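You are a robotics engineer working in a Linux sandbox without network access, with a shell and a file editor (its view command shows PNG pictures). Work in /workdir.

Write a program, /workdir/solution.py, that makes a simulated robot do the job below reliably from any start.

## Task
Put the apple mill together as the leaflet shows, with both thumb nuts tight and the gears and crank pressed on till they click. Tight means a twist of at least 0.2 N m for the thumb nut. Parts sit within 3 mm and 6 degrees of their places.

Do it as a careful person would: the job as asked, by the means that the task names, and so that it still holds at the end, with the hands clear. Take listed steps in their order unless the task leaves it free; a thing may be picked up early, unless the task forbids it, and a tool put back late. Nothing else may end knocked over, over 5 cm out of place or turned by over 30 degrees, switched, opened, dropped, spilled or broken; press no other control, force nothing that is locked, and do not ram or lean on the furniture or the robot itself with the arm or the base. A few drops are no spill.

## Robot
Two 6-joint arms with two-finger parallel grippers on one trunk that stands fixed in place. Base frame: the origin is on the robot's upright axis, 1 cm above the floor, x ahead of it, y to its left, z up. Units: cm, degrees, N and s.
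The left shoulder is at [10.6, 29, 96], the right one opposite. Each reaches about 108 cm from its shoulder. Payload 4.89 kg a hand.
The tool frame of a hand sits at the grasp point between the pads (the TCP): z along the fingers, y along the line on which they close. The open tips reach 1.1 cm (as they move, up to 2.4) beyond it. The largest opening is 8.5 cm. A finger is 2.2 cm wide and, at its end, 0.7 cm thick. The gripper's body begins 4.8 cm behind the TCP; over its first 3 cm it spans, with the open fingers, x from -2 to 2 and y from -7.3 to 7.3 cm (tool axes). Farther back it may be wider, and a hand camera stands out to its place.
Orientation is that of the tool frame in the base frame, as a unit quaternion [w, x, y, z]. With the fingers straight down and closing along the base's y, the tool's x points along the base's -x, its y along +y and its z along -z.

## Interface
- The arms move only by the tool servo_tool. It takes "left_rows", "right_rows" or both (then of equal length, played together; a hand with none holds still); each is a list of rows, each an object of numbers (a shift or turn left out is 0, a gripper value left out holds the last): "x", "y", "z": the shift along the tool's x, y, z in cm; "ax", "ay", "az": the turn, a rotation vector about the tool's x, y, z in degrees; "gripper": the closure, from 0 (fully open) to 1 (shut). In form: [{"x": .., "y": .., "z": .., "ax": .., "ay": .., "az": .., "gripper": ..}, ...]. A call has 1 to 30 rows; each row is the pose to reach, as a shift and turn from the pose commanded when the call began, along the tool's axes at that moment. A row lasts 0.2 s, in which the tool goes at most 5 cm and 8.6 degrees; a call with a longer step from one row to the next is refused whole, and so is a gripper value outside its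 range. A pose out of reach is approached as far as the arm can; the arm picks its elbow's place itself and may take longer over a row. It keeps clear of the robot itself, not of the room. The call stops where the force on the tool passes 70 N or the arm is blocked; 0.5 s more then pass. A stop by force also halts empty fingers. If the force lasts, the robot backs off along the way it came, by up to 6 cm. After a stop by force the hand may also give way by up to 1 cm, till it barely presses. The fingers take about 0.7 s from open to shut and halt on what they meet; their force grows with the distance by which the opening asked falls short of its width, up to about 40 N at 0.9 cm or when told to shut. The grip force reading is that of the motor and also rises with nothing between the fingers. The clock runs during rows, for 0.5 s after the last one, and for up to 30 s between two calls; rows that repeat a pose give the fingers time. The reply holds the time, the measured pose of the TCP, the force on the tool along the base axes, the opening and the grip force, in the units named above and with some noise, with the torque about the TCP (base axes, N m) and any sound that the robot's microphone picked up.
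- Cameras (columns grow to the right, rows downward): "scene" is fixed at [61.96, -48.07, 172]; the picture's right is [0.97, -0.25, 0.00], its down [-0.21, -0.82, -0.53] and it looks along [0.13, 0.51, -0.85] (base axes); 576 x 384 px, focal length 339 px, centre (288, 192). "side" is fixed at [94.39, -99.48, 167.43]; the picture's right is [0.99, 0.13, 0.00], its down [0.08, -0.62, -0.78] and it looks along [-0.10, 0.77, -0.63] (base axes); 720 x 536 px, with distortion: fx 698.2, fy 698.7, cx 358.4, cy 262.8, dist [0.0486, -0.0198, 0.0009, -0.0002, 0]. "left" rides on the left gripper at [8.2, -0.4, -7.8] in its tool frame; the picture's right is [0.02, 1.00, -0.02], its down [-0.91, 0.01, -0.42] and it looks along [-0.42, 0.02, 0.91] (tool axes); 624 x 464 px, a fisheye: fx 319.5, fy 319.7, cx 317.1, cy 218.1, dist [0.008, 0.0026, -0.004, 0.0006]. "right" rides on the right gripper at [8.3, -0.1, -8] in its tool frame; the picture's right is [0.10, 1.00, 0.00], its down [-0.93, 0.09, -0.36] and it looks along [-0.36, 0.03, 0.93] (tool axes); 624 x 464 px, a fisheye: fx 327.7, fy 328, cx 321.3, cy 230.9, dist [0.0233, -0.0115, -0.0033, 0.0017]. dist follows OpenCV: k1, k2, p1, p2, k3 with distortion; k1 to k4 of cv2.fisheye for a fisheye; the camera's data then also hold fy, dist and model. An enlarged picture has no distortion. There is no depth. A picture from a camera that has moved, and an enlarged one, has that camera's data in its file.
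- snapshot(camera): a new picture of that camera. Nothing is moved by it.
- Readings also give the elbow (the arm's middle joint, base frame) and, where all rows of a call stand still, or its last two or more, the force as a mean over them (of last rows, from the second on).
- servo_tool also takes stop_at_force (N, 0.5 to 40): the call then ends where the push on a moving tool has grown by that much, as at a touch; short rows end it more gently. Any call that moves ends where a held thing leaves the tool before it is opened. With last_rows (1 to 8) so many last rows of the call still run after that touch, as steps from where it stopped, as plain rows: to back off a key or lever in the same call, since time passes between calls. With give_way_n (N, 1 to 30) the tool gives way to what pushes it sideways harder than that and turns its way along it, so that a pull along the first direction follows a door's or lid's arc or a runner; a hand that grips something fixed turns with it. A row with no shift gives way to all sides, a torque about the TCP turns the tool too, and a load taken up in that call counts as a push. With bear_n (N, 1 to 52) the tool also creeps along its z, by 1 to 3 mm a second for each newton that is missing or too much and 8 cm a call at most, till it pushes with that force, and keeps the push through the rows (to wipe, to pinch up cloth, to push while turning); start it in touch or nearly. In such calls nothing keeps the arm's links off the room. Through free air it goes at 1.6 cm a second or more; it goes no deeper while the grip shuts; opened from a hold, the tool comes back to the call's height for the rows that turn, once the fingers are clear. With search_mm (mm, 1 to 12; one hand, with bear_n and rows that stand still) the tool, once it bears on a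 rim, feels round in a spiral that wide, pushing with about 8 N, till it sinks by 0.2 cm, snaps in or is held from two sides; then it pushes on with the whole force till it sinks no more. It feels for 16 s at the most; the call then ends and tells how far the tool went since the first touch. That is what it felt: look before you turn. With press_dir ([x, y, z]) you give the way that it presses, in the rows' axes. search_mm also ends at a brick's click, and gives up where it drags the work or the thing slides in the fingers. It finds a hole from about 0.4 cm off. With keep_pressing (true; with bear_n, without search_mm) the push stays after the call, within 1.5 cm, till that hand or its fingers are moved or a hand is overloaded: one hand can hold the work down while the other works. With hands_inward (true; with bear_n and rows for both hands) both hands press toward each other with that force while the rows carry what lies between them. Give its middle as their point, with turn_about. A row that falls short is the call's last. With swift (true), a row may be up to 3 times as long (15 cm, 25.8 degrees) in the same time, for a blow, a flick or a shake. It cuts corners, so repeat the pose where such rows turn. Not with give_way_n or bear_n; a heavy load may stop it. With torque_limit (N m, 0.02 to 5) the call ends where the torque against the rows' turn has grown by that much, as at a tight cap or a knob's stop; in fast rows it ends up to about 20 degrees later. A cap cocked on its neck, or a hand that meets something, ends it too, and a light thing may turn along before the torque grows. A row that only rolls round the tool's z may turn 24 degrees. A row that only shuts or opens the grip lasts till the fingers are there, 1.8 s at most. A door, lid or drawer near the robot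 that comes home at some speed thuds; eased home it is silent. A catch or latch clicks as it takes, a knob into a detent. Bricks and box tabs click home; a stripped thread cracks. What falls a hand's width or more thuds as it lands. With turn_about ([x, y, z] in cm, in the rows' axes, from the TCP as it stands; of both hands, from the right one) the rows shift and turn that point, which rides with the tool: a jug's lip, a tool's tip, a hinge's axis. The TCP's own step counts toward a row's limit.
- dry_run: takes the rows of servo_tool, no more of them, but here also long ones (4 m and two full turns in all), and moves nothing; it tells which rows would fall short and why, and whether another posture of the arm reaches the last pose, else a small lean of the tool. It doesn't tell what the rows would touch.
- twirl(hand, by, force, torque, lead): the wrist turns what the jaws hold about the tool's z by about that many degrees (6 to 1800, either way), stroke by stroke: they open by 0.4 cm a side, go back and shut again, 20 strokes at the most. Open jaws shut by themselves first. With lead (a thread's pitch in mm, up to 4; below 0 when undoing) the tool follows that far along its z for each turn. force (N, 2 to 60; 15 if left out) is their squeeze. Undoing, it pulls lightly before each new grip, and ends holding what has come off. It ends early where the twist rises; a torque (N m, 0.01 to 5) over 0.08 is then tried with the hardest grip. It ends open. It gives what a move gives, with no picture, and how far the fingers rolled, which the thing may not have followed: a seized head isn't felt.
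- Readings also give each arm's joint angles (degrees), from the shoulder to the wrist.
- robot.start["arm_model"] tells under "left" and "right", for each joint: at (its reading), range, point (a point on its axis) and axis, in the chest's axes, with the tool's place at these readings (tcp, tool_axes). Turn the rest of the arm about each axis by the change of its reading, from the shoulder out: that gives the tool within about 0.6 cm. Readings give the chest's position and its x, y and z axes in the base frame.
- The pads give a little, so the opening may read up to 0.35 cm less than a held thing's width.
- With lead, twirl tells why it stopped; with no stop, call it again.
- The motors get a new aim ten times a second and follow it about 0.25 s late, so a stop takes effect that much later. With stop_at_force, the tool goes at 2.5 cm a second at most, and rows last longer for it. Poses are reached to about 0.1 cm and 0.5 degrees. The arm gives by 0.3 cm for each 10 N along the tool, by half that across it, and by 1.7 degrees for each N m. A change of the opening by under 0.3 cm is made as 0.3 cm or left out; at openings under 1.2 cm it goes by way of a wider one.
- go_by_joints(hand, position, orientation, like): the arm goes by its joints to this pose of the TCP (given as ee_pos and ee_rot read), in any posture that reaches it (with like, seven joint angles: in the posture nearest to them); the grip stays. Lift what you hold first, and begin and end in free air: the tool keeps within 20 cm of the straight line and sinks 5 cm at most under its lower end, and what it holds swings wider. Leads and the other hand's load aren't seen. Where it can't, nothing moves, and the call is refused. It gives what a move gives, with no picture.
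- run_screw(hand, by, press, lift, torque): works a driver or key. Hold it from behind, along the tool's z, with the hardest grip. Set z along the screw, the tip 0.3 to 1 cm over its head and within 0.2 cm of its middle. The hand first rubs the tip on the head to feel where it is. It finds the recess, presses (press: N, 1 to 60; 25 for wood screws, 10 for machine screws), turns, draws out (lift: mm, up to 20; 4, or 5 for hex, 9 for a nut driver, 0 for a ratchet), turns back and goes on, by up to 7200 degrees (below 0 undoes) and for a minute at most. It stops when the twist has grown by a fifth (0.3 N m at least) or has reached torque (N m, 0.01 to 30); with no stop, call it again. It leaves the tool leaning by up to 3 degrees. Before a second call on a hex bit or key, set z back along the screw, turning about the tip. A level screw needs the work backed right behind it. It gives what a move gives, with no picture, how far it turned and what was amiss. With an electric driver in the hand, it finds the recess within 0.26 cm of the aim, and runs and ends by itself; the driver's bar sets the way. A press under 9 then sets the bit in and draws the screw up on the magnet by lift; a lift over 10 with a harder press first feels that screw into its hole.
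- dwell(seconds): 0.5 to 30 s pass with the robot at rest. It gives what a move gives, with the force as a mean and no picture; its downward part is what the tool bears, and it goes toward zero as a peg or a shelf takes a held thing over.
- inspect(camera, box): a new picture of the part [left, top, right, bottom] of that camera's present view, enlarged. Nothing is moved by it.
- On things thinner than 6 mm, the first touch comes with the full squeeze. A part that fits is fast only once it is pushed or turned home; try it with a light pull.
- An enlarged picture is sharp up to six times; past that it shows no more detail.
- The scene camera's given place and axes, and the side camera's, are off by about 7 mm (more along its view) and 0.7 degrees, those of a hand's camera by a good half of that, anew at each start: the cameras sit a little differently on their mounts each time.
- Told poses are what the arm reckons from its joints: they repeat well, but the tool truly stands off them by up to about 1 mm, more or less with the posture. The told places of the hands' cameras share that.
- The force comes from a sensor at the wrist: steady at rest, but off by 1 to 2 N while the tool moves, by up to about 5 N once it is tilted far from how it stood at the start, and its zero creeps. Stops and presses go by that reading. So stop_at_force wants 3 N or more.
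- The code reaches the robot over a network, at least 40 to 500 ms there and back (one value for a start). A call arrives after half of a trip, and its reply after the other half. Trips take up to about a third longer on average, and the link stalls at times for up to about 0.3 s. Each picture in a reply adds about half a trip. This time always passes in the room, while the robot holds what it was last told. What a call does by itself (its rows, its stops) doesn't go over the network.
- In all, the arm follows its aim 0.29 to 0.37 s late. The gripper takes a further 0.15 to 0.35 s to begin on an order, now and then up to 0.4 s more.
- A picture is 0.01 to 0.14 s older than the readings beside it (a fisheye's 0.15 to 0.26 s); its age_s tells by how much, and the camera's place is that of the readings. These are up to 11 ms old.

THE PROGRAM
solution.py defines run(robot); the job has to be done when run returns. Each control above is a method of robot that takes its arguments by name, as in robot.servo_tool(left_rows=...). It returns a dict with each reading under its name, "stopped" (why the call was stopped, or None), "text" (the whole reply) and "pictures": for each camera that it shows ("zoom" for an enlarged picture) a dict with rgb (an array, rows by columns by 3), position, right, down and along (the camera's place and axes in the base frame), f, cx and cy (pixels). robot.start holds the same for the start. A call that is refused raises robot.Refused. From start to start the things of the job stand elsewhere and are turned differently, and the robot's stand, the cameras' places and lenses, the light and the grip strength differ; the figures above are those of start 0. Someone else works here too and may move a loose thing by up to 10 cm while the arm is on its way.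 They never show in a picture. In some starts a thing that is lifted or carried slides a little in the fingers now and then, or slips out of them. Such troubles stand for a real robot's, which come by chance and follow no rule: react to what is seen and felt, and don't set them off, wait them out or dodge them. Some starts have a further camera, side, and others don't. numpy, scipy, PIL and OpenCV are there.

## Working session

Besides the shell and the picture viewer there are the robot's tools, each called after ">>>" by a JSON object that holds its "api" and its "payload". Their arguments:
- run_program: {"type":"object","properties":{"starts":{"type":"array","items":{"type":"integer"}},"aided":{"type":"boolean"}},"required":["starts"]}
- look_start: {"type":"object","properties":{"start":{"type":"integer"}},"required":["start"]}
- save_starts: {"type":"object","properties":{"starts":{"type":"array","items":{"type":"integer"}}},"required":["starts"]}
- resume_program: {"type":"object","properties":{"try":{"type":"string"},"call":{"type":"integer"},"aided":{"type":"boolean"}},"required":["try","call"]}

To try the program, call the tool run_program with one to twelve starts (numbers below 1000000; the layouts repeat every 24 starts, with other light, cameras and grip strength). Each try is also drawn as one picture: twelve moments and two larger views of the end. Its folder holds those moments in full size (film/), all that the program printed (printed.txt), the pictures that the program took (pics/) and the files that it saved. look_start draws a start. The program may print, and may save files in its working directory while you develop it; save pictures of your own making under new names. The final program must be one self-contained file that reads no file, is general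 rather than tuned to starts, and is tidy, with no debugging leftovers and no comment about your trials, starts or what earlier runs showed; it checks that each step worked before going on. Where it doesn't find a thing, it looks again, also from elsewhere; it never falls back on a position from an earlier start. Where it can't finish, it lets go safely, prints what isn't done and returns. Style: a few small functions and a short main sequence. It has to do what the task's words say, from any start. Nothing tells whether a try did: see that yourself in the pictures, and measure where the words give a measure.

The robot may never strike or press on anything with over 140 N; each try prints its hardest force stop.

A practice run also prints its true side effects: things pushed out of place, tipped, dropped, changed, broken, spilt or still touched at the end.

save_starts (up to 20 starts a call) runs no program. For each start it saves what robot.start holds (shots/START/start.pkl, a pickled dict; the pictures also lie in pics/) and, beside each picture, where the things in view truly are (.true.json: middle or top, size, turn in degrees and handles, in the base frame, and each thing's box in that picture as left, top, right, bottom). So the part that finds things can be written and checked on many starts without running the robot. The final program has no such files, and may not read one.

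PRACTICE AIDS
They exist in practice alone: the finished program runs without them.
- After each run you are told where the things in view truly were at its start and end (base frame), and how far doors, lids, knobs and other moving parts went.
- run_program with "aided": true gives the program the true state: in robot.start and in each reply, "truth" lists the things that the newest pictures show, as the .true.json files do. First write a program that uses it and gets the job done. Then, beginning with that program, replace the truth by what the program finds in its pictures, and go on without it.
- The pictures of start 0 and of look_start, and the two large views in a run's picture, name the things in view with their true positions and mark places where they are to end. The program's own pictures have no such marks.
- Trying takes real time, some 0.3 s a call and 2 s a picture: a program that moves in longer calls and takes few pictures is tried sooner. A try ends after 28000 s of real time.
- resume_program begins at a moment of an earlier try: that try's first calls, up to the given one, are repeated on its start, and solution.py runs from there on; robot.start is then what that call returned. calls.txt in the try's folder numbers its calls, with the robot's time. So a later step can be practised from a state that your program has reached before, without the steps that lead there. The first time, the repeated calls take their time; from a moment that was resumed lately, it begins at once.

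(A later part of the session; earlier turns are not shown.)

```bash
cd /workdir && cat src/e_calibrate.py src/f_find.py src/g_bench.py
```

```text
# ---------------------------------------------------------------- calibrating the hand cameras

def features(view):
    grey = cv2.createCLAHE(3.0, (4, 4)).apply(cv2.cvtColor(view.rgb, cv2.COLOR_RGB2GRAY))
    spots, codes = cv2.SIFT_create(1500, contrastThreshold=0.02).detectAndCompute(grey, None)
    return view.rays(np.array([spot.pt for spot in spots]) - 0.25), np.sqrt(codes / codes.sum(1, keepdims=True))


def crossing(A, B, a, b):
    """For rays a and b of cameras A and B: by how many degrees they miss, where they meet, and how squarely."""
    a, b = np.einsum("...ij,...j->...i", A[..., :3, :3], a), np.einsum("...ij,...j->...i", B[..., :3, :3], b)
    base, normal = B[..., :3, 3] - A[..., :3, 3], np.cross(a, b)
    sine = norm(normal, axis=1) + 1e-9
    along_a, along_b = ((np.cross(base, ray) * normal).sum(1) / sine ** 2 for ray in (b, a))
    miss = np.degrees((normal * base).sum(1) / sine / np.hypot(along_a, along_b))
    return miss, A[..., :3, 3] + along_a[:, None] * a, sine * (np.minimum(along_a, along_b) > 18)


def shared_rays(views):
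    """The features that two views share: the numbers of both views, and the rays in each."""
    found, matches = [features(view) for view in views], []
    for i, j in itertools.combinations(range(len(views)), 2):
        likeness = found[i][1] @ found[j][1].T
        second, best = 1 - np.partition(likeness, -2, axis=1)[:, -2:].T
        a, b = found[i][0], found[j][0][likeness.argmax(1)]
        miss, _, sine = crossing(views[i].told, views[j].told, a, b)
        good = (best < 0.62 * second) & (abs(miss) < 1.8) & (sine > 0.08)
        matches.append((np.full(good.sum(), i), np.full(good.sum(), j), a[good], b[good]))
    return [np.concatenate(column) for column in zip(*matches)]


def calibrate(views):
    """Adjusts the views' poses till they agree; returns each camera's correction and the points seen."""
    i, j, a, b = shared_rays(views)
    hands = np.array([view.hand for view in views])
    prior = np.kron(inv(0.4 ** 2 * (hands[:, None] == hands) + 0.035 ** 2 * np.eye(len(views))), np.eye(6))
    errors, rows = np.zeros((len(views), 6)), np.arange(len(i))
    for width in (1.0, 0.7, 0.5, 0.35, 0.25, 0.18, 0.12, 0.1, 0.1, 0.1):
        poses = np.array([view.told @ motion(error) for view, error in zip(views, errors)])
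        miss, points, sine = crossing(poses[i], poses[j], a, b)
        slopes = np.zeros((len(i), len(views), 6))
        for k, step in enumerate(map(motion, np.eye(6) * 0.01)):
            slopes[rows, i, k] = (crossing(poses[i] @ step, poses[j], a, b)[0] - miss) / 0.01
            slopes[rows, j, k] = (crossing(poses[i], poses[j] @ step, a, b)[0] - miss) / 0.01
        slopes = slopes.reshape(len(i), -1)
        weighted = slopes.T / (width ** 2 + miss ** 2) / (1 + (miss / width) ** 2)
        errors -= np.linalg.solve(weighted @ slopes + prior, weighted @ miss + prior @ errors.ravel()).reshape(-1, 6)
    for view, error in zip(views, errors):
        view.pose = view.told @ motion(error)
    log('calibration', len(i), (abs(miss) < 0.1).sum(), np.bincount(np.r_[i, j][np.tile(abs(miss) < 0.1, 2)]), [(errors[hands == h].mean(0), errors[hands == h].std(0)) for h in HANDS])  #dbg
    return {hand: motion(errors[hands == hand].mean(0)) for hand in HANDS}, points[(abs(miss) < 0.1) & (sine > 0.25)]


def commonest(values, width):
    """The value round which most of the values gather."""
    middle = values[(abs(values[:, None] - values) < width).sum(1).argmax()]
    return float(np.median(values[abs(values - middle) < 2 * width]))
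# ---------------------------------------------------------------- finding things on the table

CELL = 0.25


class TopView:
    """Maps of the edges that the views agree on, at any height over a patch of the table."""

    def __init__(self, views, low, high, table):
        self.views, self.low, self.table, self.levels = views, np.array(low, float), table, {}
        self.size = (np.ceil((high - self.low) / CELL / 4) * 4).astype(int)

    def level(self, height):
        """Edge directions as doubled angles, so that texture with no direction cancels out."""
        if height not in self.levels:
            xs, ys = np.meshgrid(*(self.low[k] + (np.arange(0, self.size[k], 4) + 1.5) * CELL for k in (0, 1)))
            points = np.c_[xs.ravel(), ys.ravel(), np.full(xs.size, self.table + height)]
            total, weights = np.zeros((*self.size[::-1], 2), np.float32), 0.25
            for view in self.views:
                rays = view.pose[:3, 3] - points
                weight = np.clip(unit(rays)[:, 2] * 3 - 1.5, 0.02, 1) * view.clear(points) * np.minimum(1, 45 / norm(rays, axis=1))
                weight = cv2.erode(np.float32(weight.reshape(xs.shape)), None)
                weight, pixels = (cv2.resize(np.float32(a), tuple(self.size))
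                                  for a in (weight, view.project(points).reshape(*xs.shape, 2)))
                total += weight[..., None] * directions(cv2.remap(view.image, pixels, None, cv2.INTER_LINEAR))
                weights += weight
            total /= weights[..., None]
            self.levels[height] = cv2.split(cv2.GaussianBlur(total, (0, 0), 0.7) - 0.7 * cv2.blur(total, (13, 13)))
        return self.levels[height]

    def match(self, kind, stance):
        """The poses, best first, at which the outline of a part in that stance lies on the most edges."""
        edges = outline(kind, stance)
        reach = norm(edges[:, :2], axis=1).max()
        border = math.ceil(reach / CELL) + 1
        heights = np.round(edges[:, 2] * 2) / 2
        maps = {height: [np.pad(m, border) for m in self.level(height)] for height in set(heights)}
        period = 360 / sum((stance @ T @ inv(stance))[2, 2] > 0.999 for T in kind.alike)
        best, yaws = np.zeros(self.size[::-1], np.float32), np.zeros(self.size[::-1], np.float32)
        for yaw in np.linspace(0, period, math.ceil(math.radians(period) * reach / 0.6), endpoint=False):
            cells = np.round(apply(turn("z", yaw), edges[:, :3])[:, :2] / CELL).astype(int) + border
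            angles = 2 * (np.arctan2(edges[:, 4], edges[:, 3]) + math.radians(yaw))
            score = np.zeros_like(best)
            for (x, y), angle, height in zip(cells, angles, heights):
                for share, part in zip((-math.cos(angle), -math.sin(angle)), maps[height]):
                    cv2.scaleAdd(part[y:y + len(best), x:x + best.shape[1]], share / len(edges), score, score)
            yaws[score > best] = yaw
            best = np.maximum(best, score)
        ys, xs = np.nonzero((best == ndimage.maximum_filter(best, 11)) & (best > max(0.04, 0.55 * best.max())))
        return [(best[y, x], shift(*(self.low + CELL * np.array([x, y])), self.table) @ turn("z", yaws[y, x]) @ stance)
                for y, x in sorted(zip(ys, xs), key=lambda cell: -best[cell])]


def directions(image):
    gx, gy = cv2.Sobel(image, -1, 1, 0, scale=1 / 8), cv2.Sobel(image, -1, 0, 1, scale=1 / 8)
    xx, xy, yy = (cv2.transform(a, np.ones((1, 3), np.float32)) for a in (gx * gx, gx * gy, gy * gy))
    return cv2.merge([xx - yy, 2 * xy]) / (xx + yy + 0.06 ** 2)[..., None]


def outline(kind, stance):
    """Some level edges of a part in that stance, as they show from above."""
    eye = apply(inv(stance), 1000 * UP)
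    edges = kind.shape.edges(eye)
    edges = edges[~kind.shape.hides(edges[:, :3] + 0.1 * unit(eye), eye)]
    edges = np.c_[apply(stance, edges[:, :3]), edges[:, 3:] @ stance[:3, :3].T]
    edges = edges[abs(edges[:, 5]) < 0.3]
    covered = (norm(edges[:, None, :2] - edges[:, :2], axis=2) < 0.25) & (edges[:, None, 2] < edges[:, 2] - 0.3)
    edges = edges[~covered.any(1)]
    return edges[np.random.default_rng(0).permutation(len(edges))[:80]]


def lying(T, place, yaw):
    """Uncertainty of a thing that lies on the table, in its own axes."""
    up = abs(T[2, :3])
    return np.r_[place * (1 - up) + 0.06 * up, 0.15 * (1 - up) + yaw * up]


def best_views(views, shape, T, count=3):
    points = apply(T, shape.corners[::len(shape.corners) // 20 + 1])

    def worth(view):
        ray = view.pose[:3, 3] - points.mean(0)
        return view.clear(points).mean() ** 2 * ray[2] / (ray @ ray)

    return sorted(views, key=worth, reverse=True)[:count]


def merit(found):
    return (found.score - 0.25) * found.count ** 0.25


def candidates(top, kind, others=(), most=4):
    """Fits of the kind at the places where the top view suggests it."""
    guesses = sorted((guess for stance in kind.stances for guess in top.match(kind, stance)), key=lambda g: -g[0])
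    guesses = [T for _, T in guesses if all(gap(kind.shape, T, *other) > -0.45 for other in others)][:most]
    if kind is FRAME:
        guesses += [T @ turn("z", 180) for T in guesses[:most // 2]]
    fits = [fit(kind.shape, T, best_views(top.views, kind.shape, T), lying(T, 0.3, 30 / kind.shape.radius), others)
            for T in guesses]
    return sorted(fits, key=merit, reverse=True)


def tell_rollers(views, kinds, poses, others):
    """Which kind of roller lies at each of the poses, and which way it points, as (kind, pose)."""
    others = [*others, *((ROLLER.shape, T @ shift(z=-0.3)) for T in poses)]

    @lru_cache(None)
    def evidence(kind, number, angle):
        T, total = poses[number] @ turn("z", angle), 0.0
        for view in best_views(views, kind.shape, T, 6):
            edges = view.edges(kind.shape, T, others)
            ends = edges[abs(edges[:, 1]) > 8.3]
            total += (Scan(view, ends, T).support() - 0.3).sum() if len(ends) else 0
        log('roller', kind.name, number, angle, round(total))  #dbg
        return total

    ways = [[max(((kind, number, angle) for angle in (0, 180)), key=lambda way: evidence(*way))
             for number, kind in enumerate(order)] for order in itertools.permutations(kinds, len(poses))]
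    best = max(ways, key=lambda choice: sum(evidence(*way) for way in choice))
    return [(kind, poses[number] @ turn("z", angle)) for kind, number, angle in best]


def find_leaflet(views, points, table):
    """The leaflet is the leaning plane that most of the raised points lie on."""
    points = points[(points[:, 2] > table + 1) & (points[:, 2] < table + 28) & (norm(points[:, :2], axis=1) < 160)]
    options = []
    for yaw in range(-60, 61):
        ahead, aside, up = apply(turn("z", -yaw), points).T
        foot = ahead - (up - table) / math.tan(math.radians(60))
        middle = commonest(foot, 0.25)
        on = abs(foot - middle) < 0.35
        options.append((on.sum(), turn("z", yaw) @ shift(middle, np.percentile(aside[on], (1, 99)).mean(), table)))
    count, T = max(options, key=lambda option: option[0])
    found = fit(LEAFLET.shape, T, best_views(views, LEAFLET.shape, T, 5), (0.2, 2, 0.03, 0.1, 0.3, 0.7))
    return [found.pose] if count > 40 else []


def table_area(corners, grain):
    """The sides of a patch that is surely table: it spans the things on it and the wood grain seen near them."""
    sides, grain = ConvexHull(corners).equations, np.unique(grain.round(), axis=0)
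    near = (grain @ sides[:, :2].T + sides[:, 2]).max(1) < 22
    dense = (norm(grain[:, None] - grain, axis=2) < 4).sum(1) > 3
    return ConvexHull(np.vstack([corners, grain[near & dense]])).equations
# ---------------------------------------------------------------- the bench: what is where, and how to get there

class Thing:
    """`seat` is its pose on the frame once it is fitted; `held` is its pose in the tool that has it by `grip`."""

    def __init__(self, kind, pose):
        self.kind, self.shape, self.pose = kind, kind.shape, pose
        self.seat = self.grip = self.held = None


# Tool poses of the right arm, mirrored for the left: x, y, and turns about z, x and y.
SURVEY = [shift(x, y, 109) @ turn("z", a) @ turn("x", b) @ turn("y", c) @ DOWN for x, y, a, b, c in (
    (80, -30, -100, -15, 25), (78, -72, -90, 0, 15), (66, -60, 10, 25, -10), (70, -44, 130, 10, -10),
    (80, -46, 90, 10, 30), (74, -6, 90, -15, 25), (68, -20, -10, -20, -10))]
VIEWPOINTS = (shift(), shift(-7, -4, 1), shift(-4, 3, 2))
PARKED = shift(45, -58, 112) @ DOWN
WORKSPACE = np.array([(42, -94), (132, 94)])
STOCK = (FRAME, HOPPER, GUARD, DISH, ROLLER, REST, BOARD, CRANK, LARGE_GEAR, SMALL_GEAR, BAR, NUT, CRATE)
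MOVABLE = (HOPPER, GUARD, DISH, BOARD, CRANK, LARGE_GEAR, SMALL_GEAR, BAR, NUT)
SEEN = 0.42


def raised(side, T, level):
    """The pose lifted to a level, and drawn toward the shoulder as far as that needs."""
    inward = unit((mirrored(side, shift(*SHOULDER))[:3, 3] - T[:3, 3]) * (1, 1, 0))
    poses = [shift(*(inward * pull + UP * max(0, level - T[2, 3]))) @ T for pull in range(0, 30, 2)]
    return next((U for U in poses if posture(side, U)[2] > 14), None)


class Bench:
    def __init__(self, robot):
        self.arms = [Arm(robot, side) for side in HANDS]
        self.things, self.viewpoints = [], itertools.cycle(VIEWPOINTS)
        self.table = self.grain = self.area = self.frame = None

    def all(self, kind):
        return [thing for thing in self.things if thing.kind is kind]

    def fitted(self):
        return [thing for thing in self.things if thing.seat is not None]

    def loose(self):
        """The parts that may be moved out of the way."""
        return [thing for thing in self.things if thing.kind in MOVABLE and thing.seat is None]

    def imagine(self, gone, added=()):
        bench = copy.copy(self)
        bench.things = [thing for thing in self.things if thing not in gone] + list(added)
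        return bench

    def besides(self, *things):
        return [(thing.shape, thing.pose) for thing in self.things if thing not in things]

    def other(self, arm):
        return self.arms[arm is self.arms[0]]

    def put(self, thing, T):
        """Notes a thing's new pose; the fitted parts go along with the frame."""
        thing.pose = T
        for part in self.fitted():
            part.pose = self.frame.pose @ part.seat

    def room(self, arm, T, opening, part=None, held=None, enough=1.0, alone=False):
        """The least gap round the arm with its tool at T, about to take a part or holding it."""
        q, fingers = posture(arm.side, T), jaws(round(opening, 1))
        if np.isnan(q).any() or apply(T, fingers.corners)[:, 2].min() < self.table + 0.1:
            return -1.0
        balls, radii = arm_balls(arm.side, q)
        wrist = slice(-9, None)
        shapes = [(fingers, T), (arm.housing, T)] + ([] if held is None else [(part.shape, T @ held)])
        gaps = [enough, (balls[:, 2] - radii).min() - self.table - 1, (balls[wrist, 0] - radii[wrist]).min() - 16]
        gaps += [apply(P, shape.corners)[:, 2].min() - self.table for shape, P in shapes[1:]]
        for shape, P in self.besides(part):
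            gaps += [gap(*moving, shape, P, enough) for moving in shapes]
            gaps.append(shape.closest(apply(inv(P), balls[wrist]), enough + 5.5) - 5.5)
            if min(gaps) < -0.3:
                return -1.0
        if not alone:
            other = self.other(arm)
            their, sizes = arm_balls(other.side, other.joints)
            gaps.append((norm(balls[:, None] - their, axis=2) - radii[:, None] - sizes).min() - 2)
            for shape, P in shapes:
                gaps.append(shape.closest(apply(inv(P), their), enough + 8) - 8)
                gaps += [gap(shape, P, b, other.pose, enough) for b in (jaws(round(other.opening, 1)), other.housing)]
        return min(gaps)

    def route(self, arm, goal, opening):
        """The lowest way to the goal that keeps well clear of everything."""
        load, start = arm.load, arm.aim
        for level in self.table + np.array([0, 10, 14, 18, 22, 26, 30, 35, 40, 46]):
            a, b = raised(arm.side, start, level), raised(arm.side, goal, level)
            if a is None or b is None:
                continue
            across = sweep(arm.side, posture(arm.side, a), posture(arm.side, b))
            legs = straight(start, a, 2) + straight(b, goal, 2)
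            needs = [min(norm((T - end)[:axes, 3]) for end in (start, goal))
                     for poses, axes in ((across, 3), (legs, 2)) for T in poses]
            if all(self.room(arm, T, opening, load, load and load.held, 2.6) > min(2.5, 0.35 * need - 0.3)
                   for T, need in zip(across + legs, needs)):
                return straight(start, a) + [a] + across + straight(b, goal) + [goal] * 2
        raise Trouble(f"there is no free way for the {arm.side} arm")

    def travel(self, arm, goal, opening=None):
        if not arm.follow(self.route(arm, goal, max(arm.opening, opening or 0)), opening):
            raise Trouble(f"the {arm.side} arm was {arm.stopped}")
        if arm.load:
            self.put(arm.load, arm.pose @ arm.load.held)

    def park(self, arm):
        goal = mirrored(arm.side, PARKED)
        if self.table is None:
            arm.follow(sweep(arm.side, arm.joints, posture(arm.side, goal)))
        elif apart(arm.pose, goal)[0] > 2:
            self.travel(arm, goal)

    def measure(self, thing, views, sigma, coarse=True):
        found = fit(thing.shape, thing.pose, views, sigma, self.besides(thing), coarse)
        log('    fit', thing.kind.name, round(found.score, 2), found.count, numbers(inv(thing.pose) @ found.pose))  #dbg
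        drawn(views, thing, found, self.besides(thing))  #dbg
        return found

    def confirm(self, thing, view, sigma):
        found = self.measure(thing, [view], sigma)
        if found.score < SEEN:
            raise Trouble(f"the {thing.kind.name} is not where it was")
        self.put(thing, found.pose)

    def tour(self):
        """Pictures of the whole table from high above it, each time from somewhat different places."""
        views, aside = [], next(self.viewpoints)
        for arm in self.arms[::-1]:
            self.park(self.other(arm))
            for T in SURVEY:
                way = sweep(arm.side, arm.joints, posture("right", aside @ T))
                arm.follow(way + way[-1:] * 2, WIDEST)
                views.append(arm.look())
        return views

    def survey(self):
        """Looks over the table, and finds whatever is new or no longer where it was."""
        views = self.tour()
        if self.table is None:
            self.get_bearings(views)
        top = TopView(views, *WORKSPACE, self.table)
        self.forget_moved(views, [thing for thing in self.things if thing.seat is None and thing.kind is not LEAFLET])
        self.look_for(FRAME, top)
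        if not self.all(FRAME):
            raise Trouble("the frame is not to be seen")
        self.frame = self.all(FRAME)[0]
        self.put(self.frame, self.frame.pose)
        for kind in STOCK:
            self.look_for(kind, top)
        if self.area is None:
            self.area = table_area(np.vstack([apply(t.pose, t.shape.corners)[:, :2] for t in self.things]), self.grain)

    def get_bearings(self, views):
        corrections, points = calibrate(views)
        for arm in self.arms:
            arm.correction = corrections[arm.side]
        over = ((points[:, :2] > WORKSPACE[0]) & (points[:, :2] < WORKSPACE[1])).all(1) & (points[:, 2] > 40)
        self.table = commonest(points[over, 2], 0.12)
        self.grain = points[abs(points[:, 2] - self.table) < 0.25, :2]
        self.things = [Thing(LEAFLET, T) for T in find_leaflet(views, points, self.table)]

    def forget_moved(self, views, things):
        for thing in things:
            found = self.measure(thing, best_views(views, thing.shape, thing.pose), lying(thing.pose, 0.1, 1), False)
            if found.score < SEEN:
                self.things.remove(thing)

    def look_for(self, kind, top):
        kinds = [LONG_ROLLER, SHORT_ROLLER] if kind is ROLLER else [kind] * kind.count
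        for thing in self.things:
            if thing.kind in kinds:
                kinds.remove(thing.kind)
        others, poses = self.besides(*self.fitted() * (kind is FRAME)), []
        for found in candidates(top, kind, others, 2 + 2 * len(kinds)) if kinds else ():
            free = all(gap(kind.shape, found.pose, *other) > -0.45 for other in others + [(kind.shape, T) for T in poses])
            if found.score > SEEN and free and len(poses) < len(kinds):
                poses.append(found.pose)
                log('found', kind.name, round(found.score, 2), found.pose[:3, 3], round(heading(found.pose)))  #dbg
        finds = tell_rollers(top.views, kinds, poses, others) if kind is ROLLER else zip(kinds, poses)
        self.things += [Thing(*find) for find in finds]
```

```bash
cd /workdir && cat src/h_plan.py src/i_steps.py src/j_main.py
```

```text
# ---------------------------------------------------------------- choosing arms, grips and places

BACK, PLAY, RELEASE, STOPOVER = 9.0, 1.6, 0.8, 7.0

# One arm takes a part at `start` and brings it to `end`; `direct` is False if that is only a stopover.
Plan = namedtuple("Plan", "cost arm part grip start end direct")
NO_PLAN = Plan(np.inf, *[None] * 6)

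# Poses that will do for a part, the way by which it leaves them, how far the tool may lean, and which hands may be used.
Goal = namedtuple("Goal", "poses way lean hands", defaults=[3 * UP, 72, HANDS])

# The room that the mill takes up while it is built.
MILL = Kind("mill", Shape([box(span(11), (-12, 9.5), (0, 1.8)), box(span(8.2), (-11, 9.6), (1.8, 16.7))]))


class Holds:
    """The ways for an arm to hold a part at a goal; the fingers open by `play` there."""

    def __init__(self, bench, arm, part, goal, play=PLAY):
        self.bench, self.arm, self.part, self.way, self.play, self.judged = bench, arm, part, goal.way, play, {}
        self.poses = (np.array(goal.poses)[:, None] @ part.kind.alike).reshape(-1, 4, 4)
        tools = self.poses @ np.array([grip.pose for grip in part.kind.grips])[:, None]
        lean = np.degrees(np.arccos(np.clip(-tools[..., 2, 2], -1, 1)))
        costs = np.where((lean < goal.lean) & (arm.side in goal.hands), (lean / 30) ** 2, np.inf)
        costs += np.max([strain(arm.side, T) for T in (tools, tools @ shift(z=-BACK), shift(*goal.way) @ tools)], 0)
        self.bounds = dict(zip(part.kind.grips, costs))

    def crowding(self, grip, P):
        """How near the hand comes to other things there: 0 if far, infinite if it might touch."""
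        T, wide, least = P @ grip.pose, grip.width + self.play, 1.0
        if gap(self.arm.housing, T, self.part.shape, P) < 0.5:
            return np.inf
        stations = [(T, wide), (T, grip.width), (T @ shift(z=-2), wide), (T @ shift(z=-5), wide),
                    (shift(*self.way / 3) @ T, grip.width), (shift(*self.way) @ T, grip.width), (T @ shift(z=-BACK), wide)]
        for U, opening in stations:
            least = min(least, self.bench.room(self.arm, U, opening, self.part, alone=True))
            if least < 0.15:
                return np.inf
        rolls = posture(self.arm.side, np.array([U for U, _ in stations]))[:, 5]
        return 4 * (1 - least) ** 2 if np.ptp(rolls) < 90 else np.inf

    def best(self, grip):
        """The cost and the part's pose for the best use of one grip."""
        if grip not in self.judged:
            best, bounds = (np.inf, None), self.bounds[grip]
            for p in np.argsort(bounds):
                if bounds[p] >= best[0] - 0.2:
                    break
                best = min(best, (bounds[p] + self.crowding(grip, self.poses[p]), self.poses[p]), key=first)
            self.judged[grip] = best
        return self.judged[grip]


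def best_carry(takes, puts):
    """The best grip with which one arm can both take a part and put it down."""
    best = NO_PLAN
    bounds = [(takes.bounds[grip].min() + puts.bounds[grip].min() + grip.cost, grip) for grip in takes.bounds]
    for bound, grip in sorted(bounds, key=first):
        if bound >= best.cost - 0.2:
            break
        cost, start = takes.best(grip)
        if cost < best.cost:
            more, end = puts.best(grip)
            best = min(best, Plan(cost + more + grip.cost, takes.arm, takes.part, grip, start, end, True), key=first)
    return best


def on_table(bench, points, overhang=0.0):
    return (points[..., :2] @ bench.area[:, :2].T + bench.area[:, 2]).max((-1, -2)) < overhang


def free_spots(bench, part, middle, keep_out=()):
    """Poses on the table, nearest to `middle` first, where the part has room round it."""
    grid = np.mgrid[48:105:3, -75:76:3].reshape(2, -1).T
    stances = [T for T in part.kind.stances if apply(T, part.shape.corners)[:, 2].min() < 0.2]
    period = 360 / sum(part.kind.alike[:, 2, 2] > 0.999)
    random, others = np.random.default_rng(0), [*bench.besides(part), *keep_out]
    for x, y in grid[np.argsort(norm(grid - middle, axis=1))]:
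        for stance, yaw in itertools.product(stances, np.arange(random.uniform(0, min(60, period)), period, 60)):
            T = shift(x, y, bench.table) @ turn("z", yaw) @ stance
            if on_table(bench, apply(T, part.shape.corners)) and all(gap(part.shape, T, *o, 2.5) > 2 for o in others):
                yield T


def can_take(bench, part):
    return any(holds.best(grip)[0] < 8 for arm in bench.arms for holds in [Holds(bench, arm, part, Goal([part.pose]))]
               for grip in part.kind.grips)


def plan_carry(bench, part, goal):
    """Brings the part to the goal, or else to a stopover on the table from which it can be."""
    takes = [Holds(bench, arm, part, Goal([part.pose])) for arm in bench.arms]
    puts = [Holds(bench, arm, part, goal, RELEASE) for arm in bench.arms]
    best = min(map(best_carry, takes, puts), key=first)
    for count, spot in enumerate(free_spots(bench, part, (68, 0.3 * goal.poses[0][1, 3]))):
        if best.cost < STOPOVER + 2 + count / 6 or count > 200:
            break
        there = [Holds(bench, arm, part, Goal([spot])) for arm in bench.arms]
        leg = min(map(best_carry, takes, there), key=first)
        if leg.cost + STOPOVER < best.cost:
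            onward = min(map(best_carry, there, puts), key=first)
            best = min(best, leg._replace(cost=leg.cost + STOPOVER + onward.cost, direct=False), key=first)
    return best


def workplaces(bench):
    """Poses for the frame, the best first, at which one arm can work at its front and the other at its back.

    With each come the loose parts that lie in the way."""
    frame = bench.frame
    poses = np.array([frame.pose] + [shift(x, y, bench.table) @ turn("z", yaw) for x in range(62, 90, 2)
                                     for y in range(-32, 33, 2) for yaw in (-30, -15, 0, 15, 165, 180, 195, 210)])
    studs = poses[:, None, :2, 3] + poses[:, None, :2, 1] * np.array([[-WALL], [WALL]])
    reach = np.hypot(studs[..., 0] - SHOULDER[0], abs(studs[..., 1]) + SHOULDER[1]).max(1)
    outward, across = -poses[:, 0, 1], abs(poses[:, 1, 3])
    costs = (np.maximum([reach - 77, across - 20, 20 * outward], 0) ** 2).sum(0) / 16
    costs[1:] += 2 + norm(poses[1:, :3, 3] - frame.pose[:3, 3], axis=1) / 20
    corners = np.array([apply(T, frame.shape.corners) for T in poses])
    costs[(reach > 84.5) | (outward > 0.3) | (outward < -0.6) | ~on_table(bench, corners, 2.0)] = np.inf
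    things, blocks = [thing for thing in bench.things if thing is not frame], []
    for thing in things:
        points = np.unique((2 * apply(thing.pose, thing.shape.skin)[:, :2]).round(), axis=0) / 2
        local = (points - poses[:, None, :2, 3]) @ poses[:, :2, :2] - frame.shape.middle[:2]
        gaps = (abs(local) - (11, 10.75)).max(2).min(1) - 2 * (thing.kind is LEAFLET)
        clearing = 1.5 + thing.shape.radius / 5 if thing.kind in MOVABLE else np.inf
        blocks.append(gaps < 1.5)
        costs += np.where(gaps < 1.5, clearing, np.maximum(5 - gaps, 0) ** 2 / 16)
    for k in np.argsort(costs)[:np.isfinite(costs).sum()]:
        log('workplace', poses[k][:3, 3], round(heading(poses[k])), round(costs[k], 1), round(reach[k], 1), [thing.kind.name for thing, block in zip(things, blocks) if block[k] and k])  #dbg
        yield poses[k], [thing for thing, block in zip(things, blocks) if k and block[k]]
# ---------------------------------------------------------------- carrying parts

def pinched(part, place, angle):
    """Uncertainty of a held part, in its own axes: it can only slide along the pads."""
    closing = abs(part.held[1, :3])
    return np.r_[place * (1 - closing) + 0.05 * closing, 0.6 * (1 - closing) + angle * closing]


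def take(bench, plan):
    arm, part, grip = plan.arm, plan.part, plan.grip
    log('plan', part.kind.name, arm.side, round(plan.cost, 1), 'direct' if plan.direct else 'stopover', plan.end[:3, 3], 'tool z', (plan.start @ grip.pose)[:3, 2], (plan.end @ grip.pose)[:3, 2])  #dbg
    bench.park(bench.other(arm))
    bench.put(part, plan.start)
    bench.travel(arm, part.pose @ grip.pose @ shift(z=-BACK), grip.width + PLAY)
    bench.confirm(part, arm.look(), lying(part.pose, 0.3, 15 / part.shape.radius))
    T = part.pose @ grip.pose
    if not (arm.slide(T @ shift(z=-5)) and arm.slide(T, 0.5, stop_at_force=6)):
        raise Trouble(f"the fingers met something on their way to the {part.kind.name}")
    arm.open(0)
    if abs(arm.opening - grip.width) > min(0.45, 0.5 * grip.width):
        raise Trouble(f"the fingers missed the {part.kind.name}")
    arm.load, part.grip, part.held = part, grip, inv(grip.pose)
    if not arm.slide(shift(z=3) @ arm.aim, 0.5, stop_at_force=35 if part.kind is FRAME else 16):
        let_go(bench, arm)
        raise Trouble(f"the {part.kind.name} is caught on something")
    bench.put(part, arm.pose @ part.held)


def see_load(bench, arm, view):
    """Measures how the load sits in the fingers; it may have slid in them."""
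    part = arm.load
    bench.put(part, arm.pose @ part.held)
    still = bench.measure(part, [view], pinched(part, 0.08, 0.5), coarse=False)
    slid = bench.measure(part, [view], pinched(part, 0.5, 5))
    bench.put(part, slid.pose if slid.score > still.score + 0.08 else still.pose)
    part.held = inv(arm.pose) @ part.pose


def let_go(bench, arm):
    part, arm.load = arm.load, None
    bench.put(part, arm.pose @ part.held)
    arm.open(max(arm.opening, part.grip.width + RELEASE))
    arm.slide(arm.aim @ shift(z=-BACK))


def set_down(bench, arm, spot):
    part = arm.load
    bench.travel(arm, shift(z=3) @ spot @ inv(part.held))
    see_load(bench, arm, arm.look())
    T = spot @ inv(part.held)
    if arm.slide(shift(z=0.6) @ T, 0.5, stop_at_force=6):
        arm.slide(shift(z=-0.5) @ T, 0.1, stop_at_force=14 if part.kind is FRAME else 4)
    let_go(bench, arm)
    bench.put(part, spot)
    bench.confirm(part, arm.look(), lying(spot, 0.3, 15 / part.shape.radius))


def fetch(bench, part, goal, depth=0):
    """Gets the part into a hand that can bring it to the goal."""
    for _ in range(5):
        plan = plan_carry(bench, part, goal)
        if plan is NO_PLAN:
            make_room(bench, part, goal, depth)
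            continue
        take(bench, plan)
        if plan.direct:
            return plan
        set_down(bench, plan.arm, plan.end)
    raise Trouble(f"the {part.kind.name} can't be brought to its place")


def make_room(bench, part, goal, depth):
    """Moves aside a neighbour that keeps the hands from the part or from its goal."""
    def nearness(thing):
        return min(gap(part.shape, T, thing.shape, thing.pose, 20) for T in (part.pose, goal.poses[0]))

    near = sorted((thing for thing in bench.loose() if thing is not part), key=nearness)[:4]
    for count, thing in enumerate(near if depth < 2 else (), 1):
        if plan_carry(bench.imagine(near[:count]), part, goal) is not NO_PLAN:
            space = Shape(lathe((-15, part.shape.radius + 11), (15, part.shape.radius + 11)))
            return move_aside(bench, thing, [(space, shift(*T[:3, 3])) for T in (part.pose, goal.poses[0])], depth + 1)
    raise Trouble(f"there is no way to move the {part.kind.name}")


def move_aside(bench, part, keep_out, depth=0):
    spots = list(itertools.islice(free_spots(bench, part, (68, part.pose[1, 3]), keep_out), 24))
    if not spots:
        raise Trouble(f"there is no room for the {part.kind.name}")
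    plan = fetch(bench, part, Goal(spots), depth)
    set_down(bench, plan.arm, plan.end)


def stand_frame(bench):
    """Stands the frame where both arms can work on it, after moving the parts that it would cover or hem in."""
    frame, loose = bench.frame, bench.loose()
    bare, margin = bench.imagine(loose), Shape([box(span(16), (-18, 15), (0, 12))])
    takes = [Holds(bare, arm, frame, Goal([frame.pose])) for arm in bench.arms]
    for place, blockers in workplaces(bench):
        then = bench.imagine([frame, *loose], [Thing(MILL, place)])
        blockers += [part for part in bench.things if part.kind.grips and part not in [frame, *blockers]
                     and apart(part.pose, place)[0] < 35 and not can_take(then, part)]
        stays = np.allclose(place, frame.pose)
        if all(part in loose and can_take(bare, part) for part in blockers) and (stays or any(
                best_carry(holds, Holds(bare, holds.arm, frame, Goal([place]))).cost < 6 for holds in takes)):
            for part in blockers:
                move_aside(bench, part, [(margin, place)])
            if not stays:
                plan = fetch(bench, frame, Goal([place]))
                set_down(bench, plan.arm, plan.end)
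            return
    raise Trouble("there is no place to work on the frame")


def empty_hand(bench, arm):
    """Puts down what the hand holds, or draws it back from what it may stand round, and parks it."""
    part = arm.load
    if part:
        for spot in itertools.islice(free_spots(bench, part, arm.pose[:2, 3]), 300):
            cost, end = Holds(bench, arm, part, Goal([spot]), RELEASE).best(part.grip)
            if cost < 9:
                set_down(bench, arm, end)
                break
    elif bench.table and arm.pose[2, 3] < bench.table + 28 and bench.room(arm, arm.pose, arm.opening, enough=2) < 2:
        arm.open(arm.opening + RELEASE)
        arm.slide(arm.aim @ shift(z=-5), 0.5, stop_at_force=10)
    bench.park(arm)


# ---------------------------------------------------------------- fitting parts

OUT = np.array([0.0, -1.0, 0.0])
STANDING = np.array([0.2, 0.2, 0.08, 0.2, 0.2, 0.6])

# The kind of part, where it goes on the frame, and the way out from there. So far along that way it is
# well clear of the frame (entry), about to touch it (hover), and as far in as it goes freely (stop).
Seat = namedtuple("Seat", "kind pose way entry hover stop", defaults=[0.0])


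def prop(bench, arm, x):
    """Sets the shut fingers against the back wall, behind a shaft, so that the frame can't give way."""
    tips, options = box(span(PAD / 2), span(0.75), span(0, tip_reach(0))).low, []
    for swing, lean, roll in itertools.product(range(-60, 61, 20), (50, 35, 65), range(0, 360, 45)):
        T = turn("z", swing) @ turn("x", -lean) @ DOWN @ turn("z", roll)
        ends = apply(T, tips)
        T = bench.frame.pose @ shift(x - ends[:, 0].mean(), WALL + 1.9 - ends[:, 1].min(), 7.5 - ends[:, 2].mean()) @ T
        options.append((strain(arm.side, T) + (swing / 40) ** 2 + 0.3 * (roll % 90 > 0), T))
    for cost, T in sorted(options, key=first):
        if cost < 9 and bench.room(arm, T, 0) > 0.9:
            arm.open(0)
            bench.travel(arm, T @ shift(z=-4))
            arm.slide(T, 0.5, stop_at_force=5)
            return arm.slide(shift(*bench.frame.pose[:3, :3] @ OUT * 1.6) @ T, 0.1, stop_at_force=4)
    raise Trouble("the other hand can't get behind the frame")


class Fitting:
    """A held part on its way into its seat."""

    def __init__(self, bench, plan, seat):
        self.bench, self.arm, self.part, self.seat = bench, plan.arm, plan.part, seat
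        self.place, self.arm.clicked = inv(bench.frame.pose) @ plan.end, False

    def tool(self, distance):
        return self.bench.frame.pose @ shift(*self.seat.way * distance) @ self.place @ inv(self.part.held)

    def distance(self):
        return (inv(self.bench.frame.pose) @ self.arm.pose @ self.part.held - self.place)[:3, 3] @ self.seat.way

    def inward(self):
        return self.bench.frame.pose[:3, :3] @ -self.seat.way

    def sight(self, slack=1):
        view = self.arm.look()
        see_load(self.bench, self.arm, view)
        self.bench.confirm(self.bench.frame, view, STANDING * (slack, slack, 1, 1, 1, slack))

    def line_up(self):
        self.bench.travel(self.arm, self.tool(self.seat.entry))
        self.sight(2)
        for _ in range(3):
            self.arm.slide(self.tool(self.seat.hover), 0.5, stop_at_force=6)
            self.sight()
            log('    hover off', numbers(inv(self.tool(self.seat.hover) @ self.part.held) @ self.part.pose))  #dbg
            if np.less(apart(self.part.pose, self.tool(self.seat.hover) @ self.part.held), (0.1, 0.55)).all():
                break

    def is_in(self):
        log('    distance', round(self.distance(), 2))  #dbg
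        return self.distance() < self.seat.stop + 0.18

    def withdraw(self):
        """Draws the part out again; False if it holds fast."""
        way = self.inward() * min(0, self.distance() - self.seat.entry)
        return self.arm.slide(shift(*way) @ self.arm.aim, 0.15, stop_at_force=10 if self.seat.way is UP else 5)

    def insert(self):
        for _ in range(3):
            self.line_up()
            checkpoint(self.bench, 'hover ' + self.part.kind.name)  #dbg
            self.arm.slide(self.tool(self.seat.stop - 0.3), 0.2 if self.seat.way is UP else 0.12, stop_at_force=6)
            if not self.is_in():
                self.arm.feel(self.inward())
            self.sight()
            if self.is_in():
                return
            self.withdraw()
        raise Trouble(f"the {self.part.kind.name} doesn't go into its place")

    def tighten(self):
        for _ in range(5):
            self.arm.call("twirl", hand=self.arm.side, by=1800, torque=0.35, lead=1.25)
            if "torque asked for" in self.arm.stopped and self.distance() < 0.25:
                return
        let_go(self.bench, self.arm)
        raise Trouble("the thumb nut doesn't come tight")

    def push(self, most):
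        """Pushes harder and harder, till the part clicks home or the frame gives way."""
        start, before = self.arm.pose, self.arm.force
        for depth in np.arange(0.4, 3, 0.2):
            if self.arm.clicked or apart(start, self.arm.pose)[0] > most / 40 or norm(self.arm.force - before) > most:
                break
            self.arm.slide(shift(*self.inward() * depth) @ start)
        self.arm.slide(self.arm.pose)

    def press(self):
        self.push(10)
        if not self.arm.clicked:
            helper = self.bench.other(self.arm)
            self.sight(2)
            prop(self.bench, helper, self.place[0, 3])
            self.push(50)
            helper.slide(shift(*self.inward() * 1.5) @ helper.aim @ shift(z=-3), 1)
        if not self.arm.clicked and self.withdraw():
            raise Trouble(f"the {self.part.kind.name} doesn't click home")

    def leave(self):
        """Lets go, and checks that the part sits in its place."""
        bench, part = self.bench, self.part
        let_go(bench, self.arm)
        view, part.seat = self.arm.look(), self.place
        bench.confirm(bench.frame, view, STANDING * (3, 3, 1, 1, 1, 3))
        found = bench.measure(part, [view], (0.15, 0.15, 0.15, 1.5, 1.5, 1.5))
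        log('   seated', part.kind.name, round(found.score, 2), numbers(inv(part.pose) @ found.pose))  #dbg
        if part.kind is SMALL_GEAR:
            part.seat = part.seat @ turn("z", heading(inv(part.pose) @ found.pose))
        checkpoint(bench, 'done ' + part.kind.name)  #dbg


def mount(bench, seat):
    """Fits the part for this seat; of two alike, it takes the one that lies more to the seat's side."""
    F = bench.frame.pose
    loose = [part for part in bench.all(seat.kind) if part.seat is None]
    if not loose:
        raise Trouble(f"the {seat.kind.name} is not to be seen")
    part = max(loose, key=lambda part: part.pose[1, 3] * (F @ seat.pose - F)[1, 3])
    goal = Goal([F @ seat.pose], F[:3, :3] @ seat.way * seat.entry, 3 if seat.kind is NUT else 72,
                HANDS if seat.way is UP else [HANDS[int(F[1, 1] > 0)]])
    lane = [(part.shape, shift(*goal.way * share) @ goal.poses[0]) for share in (0, 0.5, 1, 1.5)]
    for thing in bench.loose():
        if thing is not part and any(gap(*step, thing.shape, thing.pose) < 0.8 for step in lane[:3]):
            move_aside(bench, thing, lane)
    fitting = Fitting(bench, fetch(bench, part, goal), seat)
    try:
        fitting.insert()
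        if seat.kind is NUT:
            fitting.tighten()
        elif seat.way is OUT:
            fitting.press()
    except Trouble:
        if fitting.arm.load:
            fitting.withdraw()
        raise
    fitting.leave()
# ---------------------------------------------------------------- the job

def on_shaft(x, y):
    return shift(x, y, AXLE_HEIGHT) @ turn("x", 90)


def meshing(small):
    """The large gear's place, turned so that its teeth go between those of the small one."""
    angle = heading(turn("x", -90) @ small.seat)
    return on_shaft(AXLE, -8.15) @ turn("z", (180 - 12 * angle) / 16)


def seats(bench):
    """The leaflet's steps in their order; each is worked out when its turn has come."""
    yield Seat(DISH, shift(z=1.45), UP, 13, 1.2)
    far_first = 1 if bench.frame.pose[0, 0] > 0 else -1
    for kind, x in ((LONG_ROLLER, AXLE), (SHORT_ROLLER, -AXLE))[::far_first]:
        yield Seat(kind, shift(x, 0, AXLE_HEIGHT), UP, 5.5, 1.8)
    yield from (Seat(BOARD, shift(6.6 * s, 0, 8.05), UP, 7.1, 4.5) for s in SIDES)
    yield from (Seat(BAR, shift(0, WALL * s, WALL_TOP), UP, 5.2, 2.55) for s in SIDES)
    yield from (Seat(NUT, shift(0, WALL * s, 13.35), UP, 4, 1.35, 0.68) for s in SIDES)
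    yield Seat(SMALL_GEAR, on_shaft(-AXLE, -8.15), OUT, 6, 3.1, 0.2)
    yield Seat(LARGE_GEAR, meshing(bench.all(SMALL_GEAR)[0]), OUT, 8, 5.4, 0.2)
    yield Seat(CRANK, on_shaft(AXLE, -10.95), OUT, 5.5, 2.6, 0.2)
    yield Seat(HOPPER, shift(z=14.67), UP, 5, 2.5)
    yield Seat(GUARD, shift(z=21.87), UP, 4.5, 1.7)


def clear_hands(bench):
    for arm in sorted(bench.arms, key=lambda arm: arm.load is not None):
        empty_hand(bench, arm)


def persist(bench, step, *arguments):
    """Does a step; after a mishap it clears the hands, looks over the table and begins the step anew."""
    for attempt in range(5):
        try:
            if attempt or bench.frame is None:
                clear_hands(bench)
                bench.survey()
                checkpoint(bench, 'survey')  #dbg
            step(bench, *arguments)
            return True
        except Trouble as trouble:
            log('TROUBLE', trouble)  #dbg
            print(f"Mishap: {trouble}.")
    return False


def run(robot):
    bench = Bench(robot)
    done = persist(bench, stand_frame) and all(persist(bench, mount, seat) for seat in seats(bench))
    clear_hands(bench)
    print("done" if done else "not done")
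```

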